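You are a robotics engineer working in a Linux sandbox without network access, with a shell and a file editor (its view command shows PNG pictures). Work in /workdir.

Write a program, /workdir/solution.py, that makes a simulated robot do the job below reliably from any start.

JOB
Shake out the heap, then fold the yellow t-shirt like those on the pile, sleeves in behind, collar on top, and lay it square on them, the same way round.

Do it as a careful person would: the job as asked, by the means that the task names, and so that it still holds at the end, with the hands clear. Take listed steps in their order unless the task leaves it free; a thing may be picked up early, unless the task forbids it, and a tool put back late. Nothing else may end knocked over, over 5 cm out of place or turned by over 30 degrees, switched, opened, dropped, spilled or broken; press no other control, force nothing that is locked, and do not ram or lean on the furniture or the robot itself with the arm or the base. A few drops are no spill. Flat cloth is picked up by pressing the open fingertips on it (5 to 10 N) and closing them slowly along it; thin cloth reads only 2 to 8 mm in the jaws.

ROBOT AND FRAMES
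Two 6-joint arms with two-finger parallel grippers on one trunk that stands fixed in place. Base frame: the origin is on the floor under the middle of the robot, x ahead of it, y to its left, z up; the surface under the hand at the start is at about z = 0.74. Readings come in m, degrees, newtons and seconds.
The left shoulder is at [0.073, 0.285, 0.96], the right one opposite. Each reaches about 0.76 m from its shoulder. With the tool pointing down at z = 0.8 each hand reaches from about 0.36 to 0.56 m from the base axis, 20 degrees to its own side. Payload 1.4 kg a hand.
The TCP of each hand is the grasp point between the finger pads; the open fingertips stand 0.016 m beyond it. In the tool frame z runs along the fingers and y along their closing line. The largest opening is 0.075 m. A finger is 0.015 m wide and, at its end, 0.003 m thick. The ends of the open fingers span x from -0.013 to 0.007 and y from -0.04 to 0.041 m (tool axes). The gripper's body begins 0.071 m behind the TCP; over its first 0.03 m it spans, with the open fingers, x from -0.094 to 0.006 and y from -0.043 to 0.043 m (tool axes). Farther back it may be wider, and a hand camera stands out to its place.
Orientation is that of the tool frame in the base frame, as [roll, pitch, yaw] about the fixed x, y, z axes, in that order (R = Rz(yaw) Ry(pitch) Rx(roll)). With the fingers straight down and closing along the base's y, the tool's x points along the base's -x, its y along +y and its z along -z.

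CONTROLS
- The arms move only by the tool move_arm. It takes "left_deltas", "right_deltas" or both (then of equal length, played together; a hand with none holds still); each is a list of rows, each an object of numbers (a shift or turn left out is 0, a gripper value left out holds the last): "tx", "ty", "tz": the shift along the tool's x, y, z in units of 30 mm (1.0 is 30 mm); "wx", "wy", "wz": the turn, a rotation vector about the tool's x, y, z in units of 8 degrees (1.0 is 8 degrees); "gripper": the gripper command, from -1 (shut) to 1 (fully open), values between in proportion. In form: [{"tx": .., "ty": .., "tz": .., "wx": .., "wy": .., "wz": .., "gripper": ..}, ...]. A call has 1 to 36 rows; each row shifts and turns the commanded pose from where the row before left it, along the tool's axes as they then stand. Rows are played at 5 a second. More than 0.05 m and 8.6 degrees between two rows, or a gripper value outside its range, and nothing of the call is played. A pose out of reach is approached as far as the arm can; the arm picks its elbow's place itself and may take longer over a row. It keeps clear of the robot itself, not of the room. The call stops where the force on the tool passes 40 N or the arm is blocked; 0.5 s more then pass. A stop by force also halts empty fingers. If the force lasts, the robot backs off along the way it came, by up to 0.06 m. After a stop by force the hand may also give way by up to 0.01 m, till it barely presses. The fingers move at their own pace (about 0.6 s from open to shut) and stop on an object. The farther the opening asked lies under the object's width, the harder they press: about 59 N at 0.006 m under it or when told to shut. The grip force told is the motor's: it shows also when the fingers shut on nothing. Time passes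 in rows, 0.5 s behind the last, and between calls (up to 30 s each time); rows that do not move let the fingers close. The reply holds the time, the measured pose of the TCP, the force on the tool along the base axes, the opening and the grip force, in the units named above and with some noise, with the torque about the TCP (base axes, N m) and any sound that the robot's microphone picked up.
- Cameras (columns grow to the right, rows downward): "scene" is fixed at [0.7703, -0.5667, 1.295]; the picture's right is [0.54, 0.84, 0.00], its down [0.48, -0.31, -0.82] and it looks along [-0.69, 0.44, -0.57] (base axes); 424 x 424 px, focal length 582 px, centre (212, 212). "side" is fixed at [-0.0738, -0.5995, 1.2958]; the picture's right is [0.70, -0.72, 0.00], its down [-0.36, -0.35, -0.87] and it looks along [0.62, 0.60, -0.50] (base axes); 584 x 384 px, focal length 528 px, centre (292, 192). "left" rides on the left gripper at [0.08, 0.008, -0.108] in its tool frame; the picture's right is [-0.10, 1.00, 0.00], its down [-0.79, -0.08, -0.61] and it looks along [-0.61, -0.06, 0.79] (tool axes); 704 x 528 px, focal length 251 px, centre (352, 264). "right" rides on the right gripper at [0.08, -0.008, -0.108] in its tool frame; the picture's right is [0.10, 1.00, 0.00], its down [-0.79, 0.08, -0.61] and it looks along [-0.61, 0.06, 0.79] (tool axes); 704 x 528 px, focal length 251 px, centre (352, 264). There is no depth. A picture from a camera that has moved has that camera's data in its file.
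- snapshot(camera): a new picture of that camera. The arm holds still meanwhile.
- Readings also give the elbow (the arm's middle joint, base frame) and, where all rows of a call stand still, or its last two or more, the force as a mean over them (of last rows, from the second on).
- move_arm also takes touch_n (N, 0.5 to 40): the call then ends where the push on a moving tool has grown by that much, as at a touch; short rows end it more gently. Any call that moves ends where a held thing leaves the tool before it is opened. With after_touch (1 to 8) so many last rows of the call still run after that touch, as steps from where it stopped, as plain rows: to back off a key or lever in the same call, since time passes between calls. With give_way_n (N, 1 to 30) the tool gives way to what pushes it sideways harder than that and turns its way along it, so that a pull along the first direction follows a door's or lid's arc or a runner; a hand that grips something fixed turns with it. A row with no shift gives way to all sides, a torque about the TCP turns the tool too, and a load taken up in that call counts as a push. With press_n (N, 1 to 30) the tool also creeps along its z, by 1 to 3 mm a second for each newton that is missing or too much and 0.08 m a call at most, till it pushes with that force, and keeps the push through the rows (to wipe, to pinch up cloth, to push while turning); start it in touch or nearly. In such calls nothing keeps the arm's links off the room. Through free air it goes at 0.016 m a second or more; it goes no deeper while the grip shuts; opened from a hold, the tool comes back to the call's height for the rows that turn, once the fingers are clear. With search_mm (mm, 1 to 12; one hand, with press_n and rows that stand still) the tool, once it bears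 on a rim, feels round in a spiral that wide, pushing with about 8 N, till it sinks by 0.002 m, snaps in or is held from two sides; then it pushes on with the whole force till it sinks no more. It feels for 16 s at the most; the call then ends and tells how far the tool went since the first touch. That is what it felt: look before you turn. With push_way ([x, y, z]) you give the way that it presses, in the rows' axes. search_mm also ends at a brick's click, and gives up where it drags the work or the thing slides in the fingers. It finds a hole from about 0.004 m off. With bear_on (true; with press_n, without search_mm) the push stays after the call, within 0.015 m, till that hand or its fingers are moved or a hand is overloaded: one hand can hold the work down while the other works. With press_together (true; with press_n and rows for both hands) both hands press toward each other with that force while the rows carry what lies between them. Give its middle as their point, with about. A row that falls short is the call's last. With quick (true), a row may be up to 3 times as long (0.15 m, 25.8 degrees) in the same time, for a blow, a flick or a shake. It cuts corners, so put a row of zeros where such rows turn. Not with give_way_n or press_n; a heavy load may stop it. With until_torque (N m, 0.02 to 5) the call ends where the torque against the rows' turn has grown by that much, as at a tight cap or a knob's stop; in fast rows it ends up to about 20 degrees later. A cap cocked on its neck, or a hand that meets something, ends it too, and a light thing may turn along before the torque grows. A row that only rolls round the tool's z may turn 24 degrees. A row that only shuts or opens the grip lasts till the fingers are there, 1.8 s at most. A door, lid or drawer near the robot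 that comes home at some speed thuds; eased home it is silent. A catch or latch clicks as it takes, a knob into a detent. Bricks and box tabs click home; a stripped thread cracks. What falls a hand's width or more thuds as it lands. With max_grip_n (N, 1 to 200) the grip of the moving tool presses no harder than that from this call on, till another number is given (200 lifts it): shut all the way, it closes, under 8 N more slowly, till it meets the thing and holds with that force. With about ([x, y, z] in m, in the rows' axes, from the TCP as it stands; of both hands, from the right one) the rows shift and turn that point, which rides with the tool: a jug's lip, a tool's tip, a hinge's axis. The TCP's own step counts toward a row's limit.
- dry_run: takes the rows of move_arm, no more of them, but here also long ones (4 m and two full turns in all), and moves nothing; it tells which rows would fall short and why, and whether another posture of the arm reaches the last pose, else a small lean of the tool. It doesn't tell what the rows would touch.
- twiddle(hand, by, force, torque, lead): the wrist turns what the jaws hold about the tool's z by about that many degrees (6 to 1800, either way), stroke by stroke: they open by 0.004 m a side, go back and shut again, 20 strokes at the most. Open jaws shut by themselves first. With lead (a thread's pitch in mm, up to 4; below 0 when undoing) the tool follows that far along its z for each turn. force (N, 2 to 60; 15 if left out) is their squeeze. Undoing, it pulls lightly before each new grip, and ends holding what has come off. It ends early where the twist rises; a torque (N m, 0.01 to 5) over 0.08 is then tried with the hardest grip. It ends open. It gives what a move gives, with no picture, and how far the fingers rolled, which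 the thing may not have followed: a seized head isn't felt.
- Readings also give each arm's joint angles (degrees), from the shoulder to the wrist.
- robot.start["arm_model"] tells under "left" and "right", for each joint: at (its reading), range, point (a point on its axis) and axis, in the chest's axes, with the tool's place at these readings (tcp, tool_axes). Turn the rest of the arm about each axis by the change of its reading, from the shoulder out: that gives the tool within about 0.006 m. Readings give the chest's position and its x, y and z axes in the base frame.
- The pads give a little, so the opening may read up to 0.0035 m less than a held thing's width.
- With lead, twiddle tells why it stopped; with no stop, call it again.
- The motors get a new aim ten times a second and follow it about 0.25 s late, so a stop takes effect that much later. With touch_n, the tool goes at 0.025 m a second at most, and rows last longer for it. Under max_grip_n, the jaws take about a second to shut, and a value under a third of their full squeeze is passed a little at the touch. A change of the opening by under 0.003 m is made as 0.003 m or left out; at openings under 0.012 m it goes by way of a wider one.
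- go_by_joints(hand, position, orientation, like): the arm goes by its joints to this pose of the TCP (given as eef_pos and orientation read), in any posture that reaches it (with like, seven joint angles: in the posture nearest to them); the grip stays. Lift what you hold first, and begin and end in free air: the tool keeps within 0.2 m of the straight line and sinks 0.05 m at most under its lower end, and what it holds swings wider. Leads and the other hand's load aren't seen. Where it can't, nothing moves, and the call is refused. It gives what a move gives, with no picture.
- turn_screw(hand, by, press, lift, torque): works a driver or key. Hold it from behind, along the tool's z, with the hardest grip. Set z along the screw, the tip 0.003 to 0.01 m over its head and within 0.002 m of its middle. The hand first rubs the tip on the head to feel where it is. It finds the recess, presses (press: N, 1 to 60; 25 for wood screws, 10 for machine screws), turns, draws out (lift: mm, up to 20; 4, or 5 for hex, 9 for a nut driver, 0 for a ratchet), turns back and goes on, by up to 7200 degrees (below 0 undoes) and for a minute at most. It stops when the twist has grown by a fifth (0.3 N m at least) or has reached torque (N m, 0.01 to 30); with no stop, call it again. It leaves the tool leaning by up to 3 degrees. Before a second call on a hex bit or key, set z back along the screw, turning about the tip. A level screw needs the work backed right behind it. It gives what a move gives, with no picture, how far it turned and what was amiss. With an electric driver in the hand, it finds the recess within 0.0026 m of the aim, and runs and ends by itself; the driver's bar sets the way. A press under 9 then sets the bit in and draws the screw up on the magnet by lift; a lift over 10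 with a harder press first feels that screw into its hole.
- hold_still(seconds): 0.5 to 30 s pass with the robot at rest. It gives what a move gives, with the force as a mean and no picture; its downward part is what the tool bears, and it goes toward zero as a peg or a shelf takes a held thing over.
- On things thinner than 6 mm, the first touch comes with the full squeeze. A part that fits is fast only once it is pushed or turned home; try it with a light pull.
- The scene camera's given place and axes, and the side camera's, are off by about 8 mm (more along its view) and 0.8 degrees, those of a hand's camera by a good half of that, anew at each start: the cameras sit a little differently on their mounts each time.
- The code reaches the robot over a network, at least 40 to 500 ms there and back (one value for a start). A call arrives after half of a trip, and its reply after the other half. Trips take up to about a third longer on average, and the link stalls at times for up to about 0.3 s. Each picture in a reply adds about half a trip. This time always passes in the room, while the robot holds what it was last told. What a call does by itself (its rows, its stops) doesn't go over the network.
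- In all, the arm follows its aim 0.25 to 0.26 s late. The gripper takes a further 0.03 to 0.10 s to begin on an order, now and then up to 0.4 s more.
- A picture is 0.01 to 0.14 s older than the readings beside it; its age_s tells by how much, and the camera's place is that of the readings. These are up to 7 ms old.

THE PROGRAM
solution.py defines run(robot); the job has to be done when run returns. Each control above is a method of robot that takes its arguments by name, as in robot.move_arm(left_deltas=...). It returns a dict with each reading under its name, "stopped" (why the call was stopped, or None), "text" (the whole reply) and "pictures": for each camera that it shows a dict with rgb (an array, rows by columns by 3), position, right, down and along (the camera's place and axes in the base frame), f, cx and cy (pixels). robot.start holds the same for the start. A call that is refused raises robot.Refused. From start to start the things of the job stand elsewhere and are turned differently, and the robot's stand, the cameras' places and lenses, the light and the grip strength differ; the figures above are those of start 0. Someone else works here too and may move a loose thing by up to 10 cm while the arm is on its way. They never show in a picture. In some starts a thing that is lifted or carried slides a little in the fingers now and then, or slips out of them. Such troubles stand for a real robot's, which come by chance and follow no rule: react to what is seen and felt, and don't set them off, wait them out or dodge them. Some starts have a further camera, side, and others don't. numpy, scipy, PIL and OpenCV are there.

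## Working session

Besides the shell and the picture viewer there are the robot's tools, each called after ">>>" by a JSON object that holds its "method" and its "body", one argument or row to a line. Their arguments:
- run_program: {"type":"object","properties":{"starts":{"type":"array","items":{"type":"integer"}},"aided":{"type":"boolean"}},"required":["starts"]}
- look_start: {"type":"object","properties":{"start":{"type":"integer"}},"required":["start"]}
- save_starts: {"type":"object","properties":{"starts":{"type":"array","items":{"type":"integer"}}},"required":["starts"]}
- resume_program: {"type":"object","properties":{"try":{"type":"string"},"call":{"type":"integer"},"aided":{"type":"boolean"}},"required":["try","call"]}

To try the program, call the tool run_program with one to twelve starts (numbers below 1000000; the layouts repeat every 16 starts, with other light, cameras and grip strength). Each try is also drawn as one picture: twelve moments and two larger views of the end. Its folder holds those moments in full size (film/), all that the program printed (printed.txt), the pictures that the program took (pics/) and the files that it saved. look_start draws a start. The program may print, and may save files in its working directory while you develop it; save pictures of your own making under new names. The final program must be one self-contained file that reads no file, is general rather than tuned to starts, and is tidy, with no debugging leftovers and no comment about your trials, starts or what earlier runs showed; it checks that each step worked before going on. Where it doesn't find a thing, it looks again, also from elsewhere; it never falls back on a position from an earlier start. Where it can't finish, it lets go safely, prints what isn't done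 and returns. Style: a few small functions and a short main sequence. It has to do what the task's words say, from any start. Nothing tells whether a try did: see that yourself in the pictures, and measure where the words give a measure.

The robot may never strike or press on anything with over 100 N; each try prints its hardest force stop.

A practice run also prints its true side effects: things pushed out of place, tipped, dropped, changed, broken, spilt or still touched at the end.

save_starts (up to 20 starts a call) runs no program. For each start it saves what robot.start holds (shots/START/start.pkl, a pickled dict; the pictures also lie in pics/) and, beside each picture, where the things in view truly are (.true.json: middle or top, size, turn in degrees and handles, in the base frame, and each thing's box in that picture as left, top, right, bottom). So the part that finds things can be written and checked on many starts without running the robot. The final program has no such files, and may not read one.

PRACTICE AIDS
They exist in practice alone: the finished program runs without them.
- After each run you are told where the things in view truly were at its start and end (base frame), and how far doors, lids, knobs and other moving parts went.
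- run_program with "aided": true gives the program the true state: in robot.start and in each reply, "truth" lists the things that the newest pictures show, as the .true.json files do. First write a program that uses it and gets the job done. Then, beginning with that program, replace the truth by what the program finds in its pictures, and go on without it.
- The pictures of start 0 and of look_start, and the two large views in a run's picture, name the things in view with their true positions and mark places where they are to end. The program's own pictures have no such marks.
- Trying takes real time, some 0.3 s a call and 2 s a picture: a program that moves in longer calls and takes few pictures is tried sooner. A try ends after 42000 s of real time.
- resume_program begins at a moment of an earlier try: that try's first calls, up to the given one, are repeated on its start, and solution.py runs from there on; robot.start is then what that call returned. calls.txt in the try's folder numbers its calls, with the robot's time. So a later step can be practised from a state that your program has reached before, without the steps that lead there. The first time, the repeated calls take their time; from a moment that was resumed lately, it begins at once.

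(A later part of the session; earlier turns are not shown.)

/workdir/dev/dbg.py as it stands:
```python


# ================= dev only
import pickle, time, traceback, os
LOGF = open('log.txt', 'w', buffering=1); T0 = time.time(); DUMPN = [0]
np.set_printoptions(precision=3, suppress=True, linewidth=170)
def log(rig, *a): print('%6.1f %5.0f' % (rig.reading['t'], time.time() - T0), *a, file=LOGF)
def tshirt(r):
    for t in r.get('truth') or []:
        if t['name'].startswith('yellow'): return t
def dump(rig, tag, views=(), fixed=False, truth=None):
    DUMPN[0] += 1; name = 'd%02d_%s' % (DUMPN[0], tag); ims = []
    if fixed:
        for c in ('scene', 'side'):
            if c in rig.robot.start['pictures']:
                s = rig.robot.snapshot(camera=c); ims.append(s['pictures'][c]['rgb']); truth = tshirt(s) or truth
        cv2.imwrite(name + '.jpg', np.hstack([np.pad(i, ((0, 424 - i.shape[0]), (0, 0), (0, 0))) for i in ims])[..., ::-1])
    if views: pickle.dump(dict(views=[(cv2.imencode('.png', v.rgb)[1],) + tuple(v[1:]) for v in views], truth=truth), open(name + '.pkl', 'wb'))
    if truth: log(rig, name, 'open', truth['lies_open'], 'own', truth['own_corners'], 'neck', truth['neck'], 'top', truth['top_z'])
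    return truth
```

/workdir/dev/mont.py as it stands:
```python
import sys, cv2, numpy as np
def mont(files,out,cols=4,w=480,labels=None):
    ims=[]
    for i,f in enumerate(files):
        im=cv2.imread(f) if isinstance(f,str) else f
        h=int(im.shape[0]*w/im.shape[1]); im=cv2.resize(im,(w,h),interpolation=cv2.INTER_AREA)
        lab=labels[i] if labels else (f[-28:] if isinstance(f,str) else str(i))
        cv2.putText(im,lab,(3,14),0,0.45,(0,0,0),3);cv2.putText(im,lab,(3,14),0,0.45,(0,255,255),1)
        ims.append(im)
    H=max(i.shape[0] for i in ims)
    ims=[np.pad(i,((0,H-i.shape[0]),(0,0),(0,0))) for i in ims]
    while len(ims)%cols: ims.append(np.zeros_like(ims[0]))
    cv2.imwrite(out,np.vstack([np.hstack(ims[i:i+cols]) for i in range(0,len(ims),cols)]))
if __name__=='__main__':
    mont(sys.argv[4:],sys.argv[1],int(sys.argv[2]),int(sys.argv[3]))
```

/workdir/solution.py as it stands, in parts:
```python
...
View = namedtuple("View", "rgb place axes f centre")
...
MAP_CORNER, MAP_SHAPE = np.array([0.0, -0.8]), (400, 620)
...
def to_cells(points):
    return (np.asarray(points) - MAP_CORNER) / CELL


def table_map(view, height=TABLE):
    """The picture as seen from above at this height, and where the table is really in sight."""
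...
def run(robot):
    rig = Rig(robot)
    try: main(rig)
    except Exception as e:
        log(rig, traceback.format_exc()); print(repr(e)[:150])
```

```bash
cd /workdir
cat > dev/show.py <<'E'
import sys,glob,pickle; sys.path.insert(0,'/workdir/dev')
from mont import mont
exec(''.join(open(f).read() for f in sorted(glob.glob('/workdir/src/[a-d]_*.py'))))
def load(f):
    d=pickle.load(open(f,'rb')); d['views']=[View(cv2.imdecode(v[0],1),*v[1:]) for v in d['views']]; return d
def top(f,crop=(40,360,60,480),k=None,marks=True):
    d=load(f); out=np.zeros(MAP_SHAPE+(3,),np.uint8); got=np.zeros(MAP_SHAPE,bool)
    for v in (d['views'][::-1] if k is None else [d['views'][k]]):
        rgb,seen=table_map(v); out[seen&~got]=rgb[seen&~got]; got|=seen
    out=out[...,::-1].copy(); t=d.get('truth')
    if t and marks:
        for p,c in zip(t['own_corners']+[t['neck']],[(255,0,0),(255,200,0),(0,0,255),(255,0,255),(0,160,0)]): cv2.circle(out,tuple(int(x) for x in to_cells(p[:2])[::-1]),3,c,1)
    return out[crop[0]:crop[1],crop[2]:crop[3]][::-1,::-1].copy()
if __name__=='__main__':
    fs=sys.argv[4:]; mont([top(f) if f.endswith('pkl') else f for f in fs],sys.argv[1],int(sys.argv[2]),int(sys.argv[3]),[f.split('/')[-2][4:]+' '+f.split('/')[-1][:-4] for f in fs])
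E
python3 dev/show.py dev/m1.png 4 420 runs/004_*/d*_diag.pkl; grep -h "held by" runs/004_start{1,2,3,5,6,8,10}/log.txt | cut -c14-90 | head -40
```

```text
held by right 0.0032 dist to own corners [0.395 0.24  0.019 0.385] tcp [ 0.35
held by left 0.0025 dist to own corners [0.017 0.183 0.409 0.303] tcp [ 0.307
held by left 0.0025 dist to own corners [0.024 0.236 0.504 0.324] tcp [ 0.355
held by right 0.002 dist to own corners [0.511 0.336 0.022 0.469] tcp [ 0.361
held by left 0.0016 dist to own corners [0.368 0.506 0.482 0.017] tcp [ 0.356
held by right 0.0 dist to own corners [0.647 0.804 0.75  0.576] tcp [ 0.37  -
held by right 0.0044 dist to own corners [0.239 0.325 0.266 0.04 ] tcp [ 0.35
held by left 0.0065 dist to own corners [0.178 0.013 0.23  0.393] tcp [ 0.312
held by left 0.0065 dist to own corners [0.237 0.015 0.256 0.401] tcp [ 0.355
held by right 0.0071 dist to own corners [0.247 0.401 0.346 0.047] tcp [ 0.35
held by right 0.0037 dist to own corners [0.39  0.242 0.031 0.399] tcp [ 0.36
held by left 0.0035 dist to own corners [0.289 0.437 0.402 0.014] tcp [ 0.309
held by left 0.0035 dist to own corners [0.301 0.483 0.464 0.013] tcp [ 0.358
held by right 0.0046 dist to own corners [0.469 0.308 0.021 0.452] tcp [ 0.36
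held by left 0.0025 dist to own corners [0.016 0.275 0.494 0.344] tcp [ 0.359
held by right 0.0 dist to own corners [0.611 0.705 0.733 0.741] tcp [ 0.358 -
held by right 0.0049 dist to own corners [0.24  0.357 0.31  0.031] tcp [ 0.36
held by left 0.0038 dist to own corners [0.451 0.305 0.027 0.413] tcp [ 0.315
held by left 0.0038 dist to own corners [0.483 0.349 0.029 0.453] tcp [ 0.358
held by right 0.0035 dist to own corners [0.04  0.207 0.425 0.285] tcp [ 0.36
held by right 0.0042 dist to own corners [0.243 0.416 0.416 0.081] tcp [ 0.36
held by left 0.0053 dist to own corners [0.196 0.009 0.014 0.404] tcp [ 0.31 
held by left 0.0053 dist to own corners [0.26  0.005 0.02  0.433] tcp [ 0.361
held by right 0.0048 dist to own corners [0.257 0.398 0.396 0.038] tcp [ 0.35
held by left 0.0065 dist to own corners [0.159 0.014 0.005 0.381] tcp [ 0.361
held by right 0.0 dist to own corners [0.621 0.566 0.557 0.616] tcp [ 0.399 -
held by right 0.0046 dist to own corners [0.084 0.127 0.326 0.3  ] tcp [ 0.36
held by left 0.0075 dist to own corners [0.264 0.392 0.335 0.015] tcp [ 0.312
held by left 0.0075 dist to own corners [0.316 0.407 0.36  0.023] tcp [ 0.357
held by right 0.0043 dist to own corners [0.161 0.017 0.338 0.41 ] tcp [ 0.35
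held by right 0.004 dist to own corners [0.07  0.118 0.311 0.287] tcp [ 0.359
held by left 0.0033 dist to own corners [0.27  0.426 0.426 0.03 ] tcp [ 0.313
held by left 0.003 dist to own corners [0.34  0.491 0.463 0.029] tcp [ 0.357 
held by right 0.0026 dist to own corners [0.219 0.042 0.315 0.5  ] tcp [ 0.36
held by left 0.0 dist to own corners [0.652 0.754 0.695 0.578] tcp [ 0.363 -0
held by right 0.0 dist to own corners [0.653 0.603 0.667 0.804] tcp [ 0.36  -
```

View /workdir/dev/m1.png

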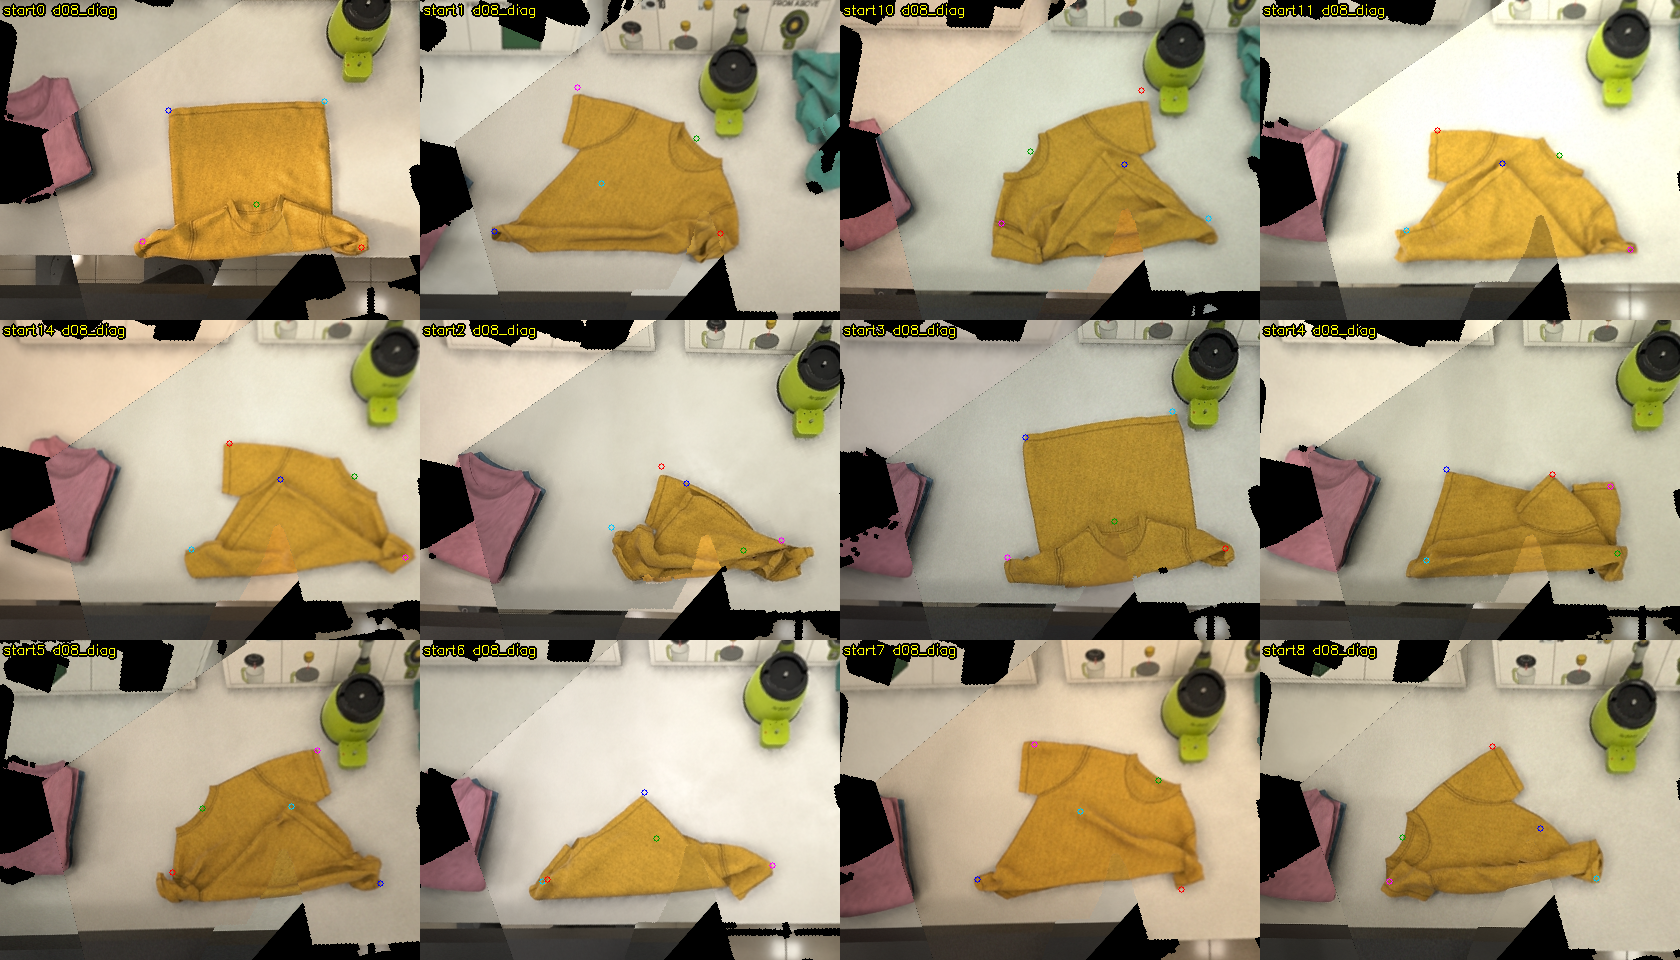

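```bash
cd /workdir; python3 dev/show.py dev/m1.png 5 350 runs/004_start{0,1,2,4,6}/d*_heap.pkl runs/004_start{0,1,2,4,6}/d*_tipA.pkl runs/004_start{0,1,2,4,6}/d*_tipB.pkl runs/004_start{0,10,11,14,7}/d*_flat.pkl;  python3 dev/show.py dev/m2.png 2 800 runs/004_start{6,7}/d*_hang{1,2,3}.jpg; grep -h " cal " runs/004_*/log.txt | cut -c14-22 | tr '\n' ' '; grep "pressed\|shut" runs/004_start{3,7,10}/log.txt | cut -c10-140 | sed 's/np.float64//g'
```

```text
cal 1121  cal 2377  cal 1880  cal 1928  cal 2100  cal 1317  cal 1223  cal 1183  cal 1622  cal 1496  cal 1856  cal 1197  start3/log.txt:  46.9    80 pressed [('right', (-0.6), [-0.3, -0.5, 10.9])]
start3/log.txt:  50.3   198 shut [('right', 0.0039, 52.7)]
start3/log.txt:  64.7   613 pressed [('left', (4.1), [2.5, -0.8, 6.1])]
start3/log.txt:  68.1   700 shut [('left', 0.0035, 52.8)]
start3/log.txt:  85.3  1044 pressed [('right', (-1.1), [-0.7, -0.3, 11.8])]
start3/log.txt:  88.3  1131 shut [('right', 0.0046, 52.6)]
start3/log.txt: 120.2  1758 pressed [('left', (10.1), [0.8, 0.3, 0.9]), ('right', (7.1), [-0.6, 1.4, 8.3])]
start3/log.txt: 132.8  1997 shut [('left', 0.0025, 11.8), ('right', 0.0, 0.2)]
start7/log.txt:  46.7    78 pressed [('right', (-0.9), [0.3, 0.6, 13.6])]
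start7/log.txt:  49.3   154 shut [('right', 0.0034, 53.4)]
start7/log.txt:  63.6   539 pressed [('left', (-3.3), [-1.7, 2.5, 2.8])]
start7/log.txt:  66.3   621 shut [('left', 0.0032, 49.0)]
start7/log.txt:  82.9   940 pressed [('right', (0.4), [-1.2, -0.6, 7.4])]
start7/log.txt:  90.0  1171 shut [('right', 0.0078, 9.9)]
start7/log.txt: 119.0  1761 pressed [('left', (-3.3), [-0.8, 3.0, 1.0]), ('right', (8.9), [-0.4, -0.3, 0.6])]
start7/log.txt: 126.5  1942 shut [('left', 0.002, 38.6), ('right', 0.0, 29.4)]
start10/log.txt:  51.9    85 pressed [('right', (6.3), [-0.8, -1.1, 12.0])]
start10/log.txt:  59.2   366 shut [('right', 0.0069, 10.9)]
start10/log.txt:  75.3   762 pressed [('left', (2.6), [-0.2, -1.0, 4.8])]
start10/log.txt:  78.5   839 shut [('left', 0.0033, 60.0)]
start10/log.txt:  96.1  1277 pressed [('right', (3.4), [0.0, -0.1, 14.8])]
start10/log.txt:  99.2  1359 shut [('right', 0.003, 60.0)]
start10/log.txt: 133.5  1881 pressed [('left', (2.8), [-0.5, -0.2, 5.0]), ('right', (20.3), [-4.4, 0.6, 8.1])]
start10/log.txt: 136.6  1953 shut [('left', 0.0, 34.0), ('right', 0.0, 43.2)]
```

View /workdir/dev/m1.png

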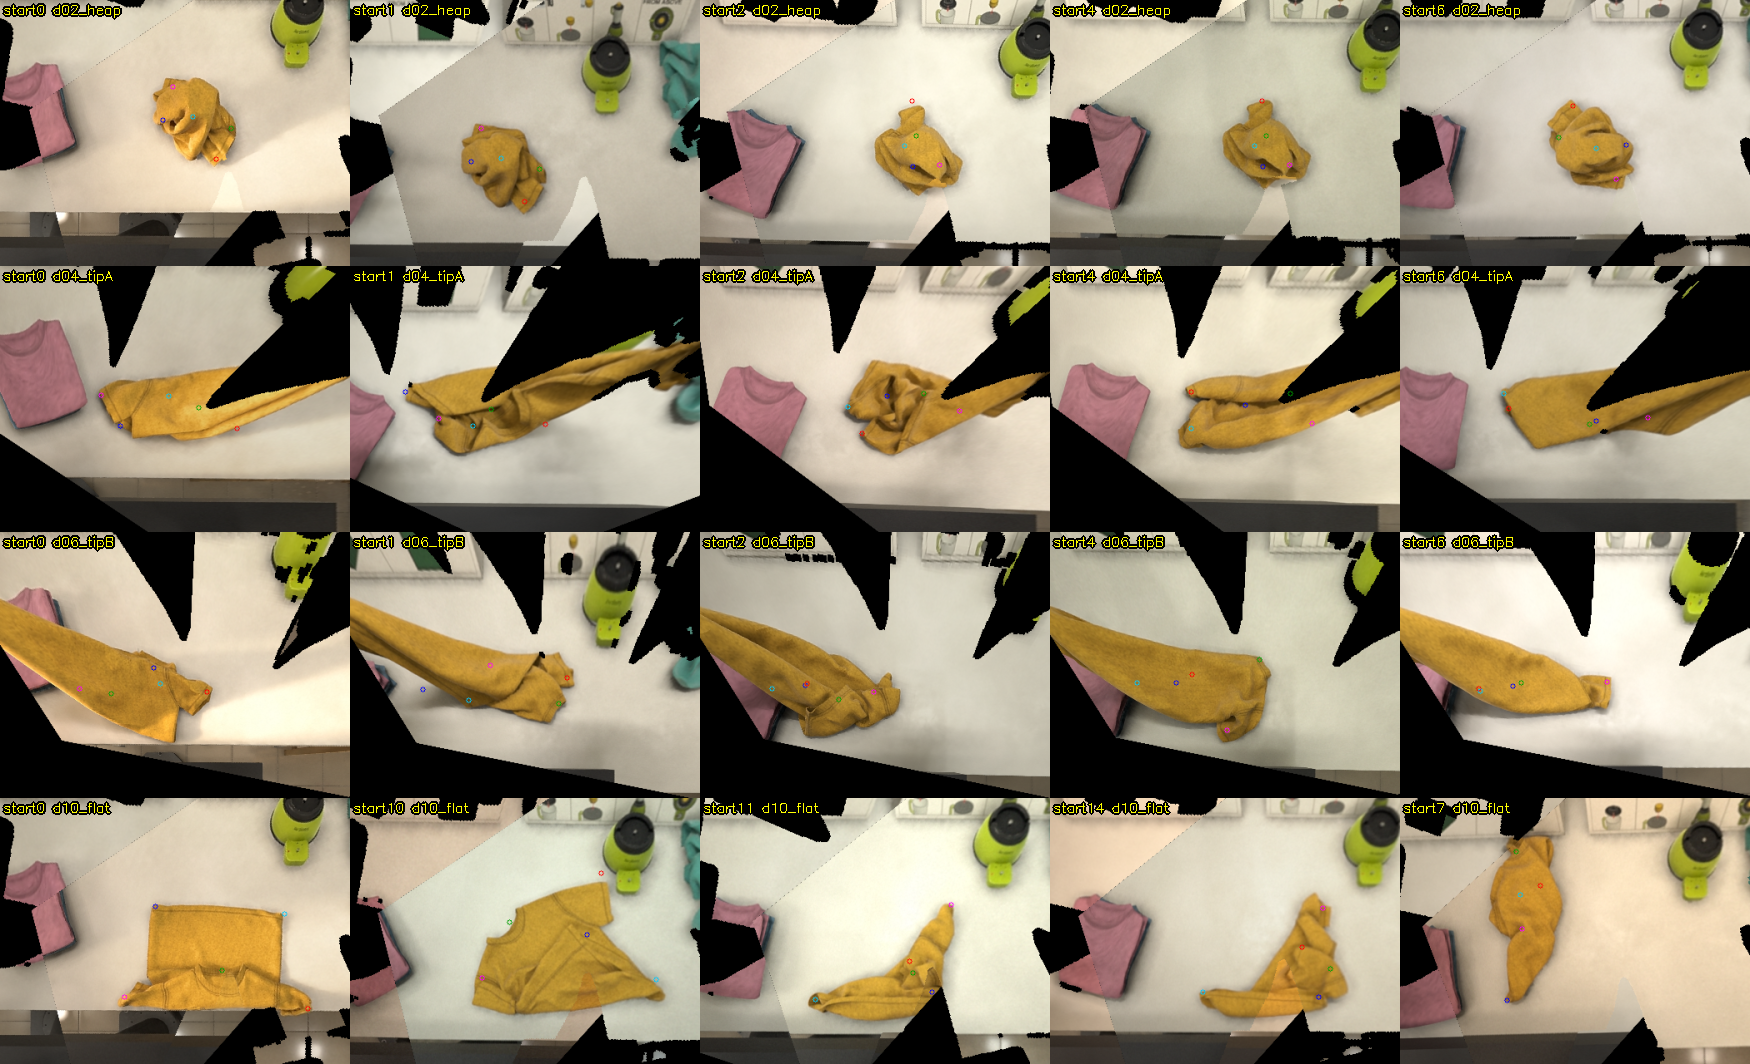

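```bash
cd /workdir; cat > dev/hires.py <<'E'
import sys; sys.path.insert(0,'/workdir/dev')
from show import *
def hires(v,x0,x1,y0,y1,res=0.0008,z=0.743,grid=True):
    X,Y=np.meshgrid(np.arange(x1,x0,-res),np.arange(y1,y0,-res),indexing='ij'); P=(np.dstack([X,Y,0*X+z])-v.place)@v.axes
    im=cv2.remap(v.rgb,np.float32(v.f*P[...,:2]/P[...,2:]+v.centre),None,cv2.INTER_CUBIC)[...,::-1].copy()
    if grid:
        for x in np.arange(0,0.8,0.05):
            for y in np.arange(-0.8,0.4,0.05): cv2.circle(im,(int((y1-y)/res),int((x1-x)/res)),1,(255,0,0),-1)
    return im
if __name__=='__main__':
    ims=[hires(load(f'runs/004_start{s}/d08_diag.pkl')['views'][1],0.15,0.56,y-0.56,y) for s,y in((0,-0.08),(7,-0.06),(5,-0.1),(3,-0.1))]
    cv2.imwrite('dev/m1.png',np.vstack([np.hstack([i[:512,:700] for i in ims[:2]]),np.hstack([i[:512,:700] for i in ims[2:]])]))
E
python3 dev/hires.py; python3 dev/show.py dev/m2.png 3 560 runs/004_start{0,2,6}/d01_pile.pkl
```

```text
(no output)
```

View /workdir/dev/m1.png

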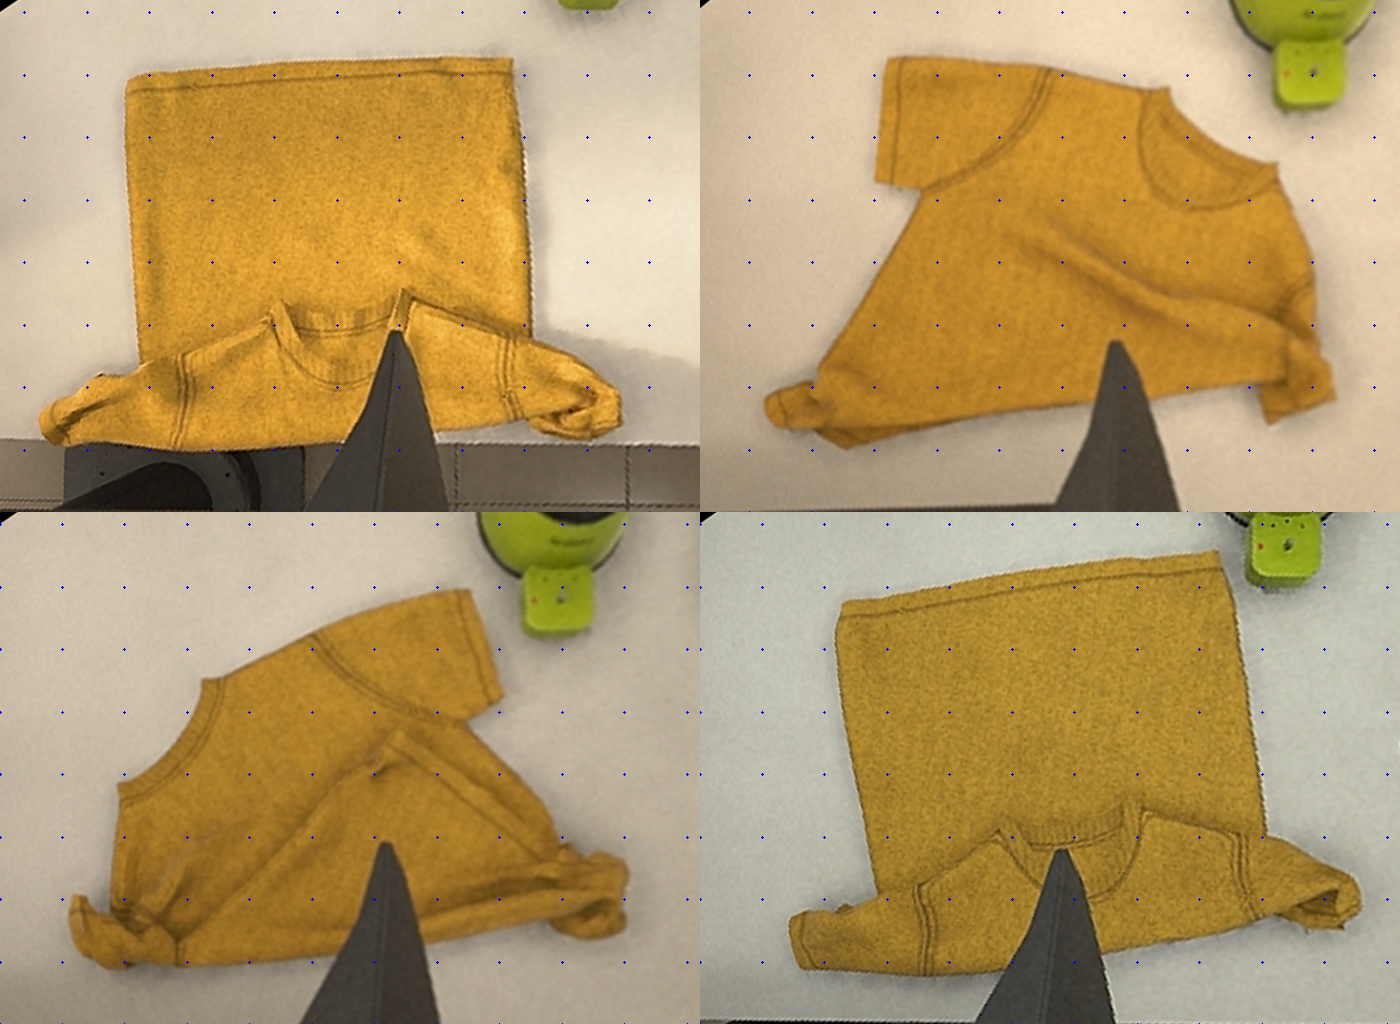

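```bash
cd /workdir; ls; ls src dev; wc -l src/* dev/*
```

```text
dev
pics
runs
shots
solution.py
src
start0
dev:
ba.py
ba0.pkl
ba1.pkl
ba10.pkl
ba11.pkl
ba2.pkl
ba3.pkl
ba4.pkl
ba5.pkl
ba6.pkl
ba7.pkl
ba8.pkl
ba9.pkl
base.py
dbg.py
dry.py
exp2.py
exp_cal.py
fitm.py
hires.py
m1.png
m2.png
mont.py
o.png
ortho0.py
show.py
tcal.py
top.log
viewsearch.py

src:
a_head.py
b_arm.py
c_calib.py
d_see.py
      13 src/a_head.py
     183 src/b_arm.py
      80 src/c_calib.py
      35 src/d_see.py
      73 dev/ba.py
    3693 dev/ba0.pkl
    4316 dev/ba1.pkl
    4020 dev/ba10.pkl
    4524 dev/ba11.pkl
    3667 dev/ba2.pkl
    3886 dev/ba3.pkl
    4239 dev/ba4.pkl
    4068 dev/ba5.pkl
    4103 dev/ba6.pkl
    4089 dev/ba7.pkl
    3661 dev/ba8.pkl
    4217 dev/ba9.pkl
      33 dev/base.py
      20 dev/dbg.py
      27 dev/dry.py
      83 dev/exp2.py
      44 dev/exp_cal.py
      27 dev/fitm.py
      12 dev/hires.py
    7026 dev/m1.png
    3110 dev/m2.png
      15 dev/mont.py
    4964 dev/o.png
      20 dev/ortho0.py
      15 dev/show.py
      28 dev/tcal.py
     120 dev/top.log
      30 dev/viewsearch.py
   64441 total
```

```bash
cd /workdir; cat src/a_head.py src/b_arm.py
```

```text
"""Shake out a crumpled t-shirt, fold it and lay it on the pile of folded ones."""
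import itertools
from collections import namedtuple

import cv2
import numpy as np
from scipy.optimize import least_squares
from scipy.spatial.transform import Rotation

cv2.setNumThreads(1)

HANDS = ("left", "right")
TABLE = 0.74


# ---------------------------------------------------------------- the arms
# A pose is [x, y, z, tilt, side, roll]: the TCP, the outward tilt of the hand in the
# plane of its arm, and the angles of the last two joints.

SHOULDER = {"left": np.array([0.06, 0.3, 0.96]), "right": np.array([0.06, -0.3, 0.96])}
DOWN = np.diag([-1.0, 1.0, -1.0])
UPPER_ARM, FOREARM, FOREARM_BEND = 0.264, 0.2522, 13.76
WRIST_TO_TCP = np.array([0.044, 0.0, 0.166])
JOINT_LOW = np.array([-140, -80, 28, -84, -80, -113])
JOINT_HIGH = np.array([140, 112, 165, 84, 80, 113])


def turn(axis, degrees):
    c, s = np.cos(np.radians(degrees)), np.sin(np.radians(degrees))
    return np.array({"x": [[1, 0, 0], [0, c, -s], [0, s, c]],
                     "y": [[c, 0, s], [0, 1, 0], [-s, 0, c]],
                     "z": [[c, -s, 0], [s, c, 0], [0, 0, 1]]}[axis])


def heading(v):
    return np.degrees(np.arctan2(v[1], v[0]))


def links(q):
    """Upper arm, forearm and hand as vectors in the arm's plane, and the tool's axes."""
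    wrist = turn("y", q[1] + q[2] + q[3] - 180)
    axes = wrist @ turn("x", q[4]) @ turn("z", q[5]) @ DOWN
    return (turn("y", q[1])[:, 2] * UPPER_ARM, turn("y", q[1] + q[2] - FOREARM_BEND)[:, 2] * FOREARM,
            axes @ WRIST_TO_TCP - 0.074 * wrist[:, 2], axes)


def tool_at(hand, q):
    upper, fore, rest, axes = links(q)
    plane = turn("z", q[0])
    return SHOULDER[hand] + plane @ (upper + fore + rest + [0.02, 0, 0]), plane @ axes


def sag(q):
    """How far the joints give under the arm's weight, in degrees."""
    upper, fore, rest = (v[0] for v in links(q)[:3])
    return np.array([0, 1.05 * upper + 0.67 * fore + 0.3 * rest, 0.67 * fore + 0.3 * rest, 1.6 * rest, 0, 0])


def joints_for(hand, pose):
    """Joint angles for a pose; an arm that is too short for it comes out straight."""
    tilt, side, roll = pose[3:]
    rest = links([0, 0, 0, 180 - tilt, side, roll])[2]
    x, y, z = pose[:3] - SHOULDER[hand]
    out = np.sqrt(max(x * x + y * y - rest[1] ** 2, 1e-6))
    r, z = out - 0.02 - rest[0], z - rest[2]
    elbow = np.arccos(np.clip((r * r + z * z - UPPER_ARM ** 2 - FOREARM ** 2) / (2 * UPPER_ARM * FOREARM), -1, 1))
    q1 = heading([z, r]) - heading([UPPER_ARM + FOREARM * np.cos(elbow), FOREARM * np.sin(elbow)])
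    q2 = np.degrees(elbow) + FOREARM_BEND
    return np.array([heading([x, y]) - heading([out, rest[1]]), q1, q2, 180 - tilt - q1 - q2, side, roll])


def pose_of(hand, position, axes):
    plane = turn("z", -heading(position - axes @ WRIST_TO_TCP - SHOULDER[hand])) @ axes
    tilt, side = heading([-plane[2, 2], plane[0, 2]]), np.degrees(np.arcsin(plane[1, 2]))
    roll = heading(((turn("y", -tilt) @ turn("x", side)).T @ plane @ DOWN)[:, 0])
    return np.array([*position, tilt, side, roll])


def in_reach(hand, pose):
    q = joints_for(hand, pose)
    return bool(np.all((q > JOINT_LOW) & (q < JOINT_HIGH)))


def within_reach(hand, pose):
    """The pose, with the hand tilted outward and drawn in just as far as the arm needs."""
    pose = np.array(pose, float)
    for drawn_in in np.arange(0, 0.3, 0.01):
        position = pose[:3] + drawn_in * (SHOULDER[hand] - pose[:3]) * [1, 1, 0]
        for tilt in np.arange(pose[3], 111, 1.0):
            if in_reach(hand, np.r_[position, tilt, pose[4:]]):
                return np.r_[position, tilt, pose[4:]]
    return pose


View = namedtuple("View", "rgb place axes f centre")


class Interrupted(Exception):
    """A move was stopped, or a step did not have its effect."""


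class Rig:
    """The robot, moved and read in true coordinates."""

    def __init__(self, robot):
        self.robot, self.reading = robot, robot.start
        self.errors = {hand: np.zeros(12) for hand in HANDS}   # joint zeros, camera shift, camera turn
        self.opening = {hand: 0.075 for hand in HANDS}
        self.command, self.pose, self.mount = {}, {}, {}
        for hand in HANDS:
            self.take_over(hand)
            self.mount[hand] = None

    def read_tool(self, hand):
        angles = self.reading[hand + "_orientation"]
        return np.array(self.reading[hand + "_eef_pos"]), Rotation.from_euler("xyz", angles, degrees=True).as_matrix()

    def read_joints(self, hand):
        return joints_for(hand, pose_of(hand, *self.read_tool(hand)))

    def true_tool(self, hand):
        q = self.read_joints(hand)
        return tool_at(hand, q + sag(q) + self.errors[hand][:6])

    def width(self, hand):
        return self.reading[hand + "_gripper_width"]

    def take_over(self, hand):
        """Go on from where the hand has got to."""
        self.command[hand] = self.read_tool(hand)
        self.pose[hand] = pose_of(hand, *self.true_tool(hand))

    def command_for(self, hand, pose):
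        q = joints_for(hand, within_reach(hand, pose))
        return tool_at(hand, q - sag(q) - self.errors[hand][:6])

    def rows_to(self, step, quick):
        """Rows for one step, for both hands, as many as its speed and the robot's limits ask for."""
        goal = {hand: within_reach(hand, step[hand]) if hand in step else self.pose[hand] for hand in HANDS}
        opening = {hand: step.get(hand + "_opening", self.opening[hand]) for hand in HANDS}
        farthest = max(np.linalg.norm(goal[hand][:3] - self.pose[hand][:3]) for hand in HANDS)
        least = max(step.get("rows", 1), int(np.ceil(farthest / (0.2 * step.get("speed", 0.7 if quick else 0.24)))))
        for count in itertools.count(least):
            rows, ends, fits = {hand: [] for hand in HANDS}, dict(self.command), True
            for hand, part in itertools.product(HANDS, np.arange(1, count + 1) / count):
                here, axes = ends[hand]
                if hand in step:
                    ends[hand] = self.command_for(hand, self.pose[hand] + part * (goal[hand] - self.pose[hand]))
                shift = axes.T @ (ends[hand][0] - here) / 0.03
                spin = Rotation.from_matrix(axes.T @ ends[hand][1]).as_rotvec(degrees=True) / 8
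                grip = (self.opening[hand] + part * (opening[hand] - self.opening[hand])) / 0.0375 - 1
                if "rows" not in step:
                    grip = opening[hand] / 0.0375 - 1
                fits &= max(np.linalg.norm(shift) / 1.65, np.linalg.norm(spin) / 1.06) < (3 if quick else 1)
                rows[hand].append(dict(zip(("tx", "ty", "tz", "wx", "wy", "wz", "gripper"),
                                           map(float, [*shift, *spin, np.clip(grip, -1, 1)]))))
            if fits:
                self.command, self.pose, self.opening = ends, goal, opening
                return rows
            if count > 100:
                raise Interrupted("no smooth way to that pose")

    def move(self, *steps, quick=False):
        """Play steps such as dict(left=pose, right_opening=0.04, speed=0.1) one after the other."""
        parts = [self.rows_to(step, quick) for step in steps]
        rows = {hand: sum((part[hand] for part in parts), []) for hand in HANDS}
        for first in range(0, len(rows["left"]), 36):
            self.reading = self.robot.move_arm(**{hand + "_deltas": rows[hand][first:first + 36] for hand in HANDS},
                                               **({"quick": True} if quick else {}))
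            if self.reading["stopped"]:
                for hand in HANDS:
                    self.take_over(hand)
                raise Interrupted(self.reading["stopped"])

    def wait(self, seconds):
        self.reading = self.robot.hold_still(seconds=seconds)

    def snapshot(self, hand):
        """A picture with the joint angles and the camera's nominal place on the hand."""
        picture = self.robot.snapshot(camera=hand)["pictures"][hand]
        position, axes = self.read_tool(hand)
        if self.mount[hand] is None:
            camera = np.stack([picture[key] for key in ("right", "down", "along")], 1)
            self.mount[hand] = axes.T @ (picture["position"] - position), Rotation.from_matrix(axes.T @ camera).as_matrix()
        return hand, self.read_joints(hand), picture

    def camera(self, hand, q, errors):
        position, axes = tool_at(hand, q + sag(q) + errors[:6])
        place, camera = self.mount[hand]
        return (position + axes @ (place + errors[6:9]),
                axes @ Rotation.from_rotvec(errors[9:], degrees=True).as_matrix() @ camera)

    def view(self, shot):
        hand, q, picture = shot
        return View(picture["rgb"], *self.camera(hand, q, self.errors[hand]), picture["f"],
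                    np.array([picture["cx"], picture["cy"]]) - 0.5)
```

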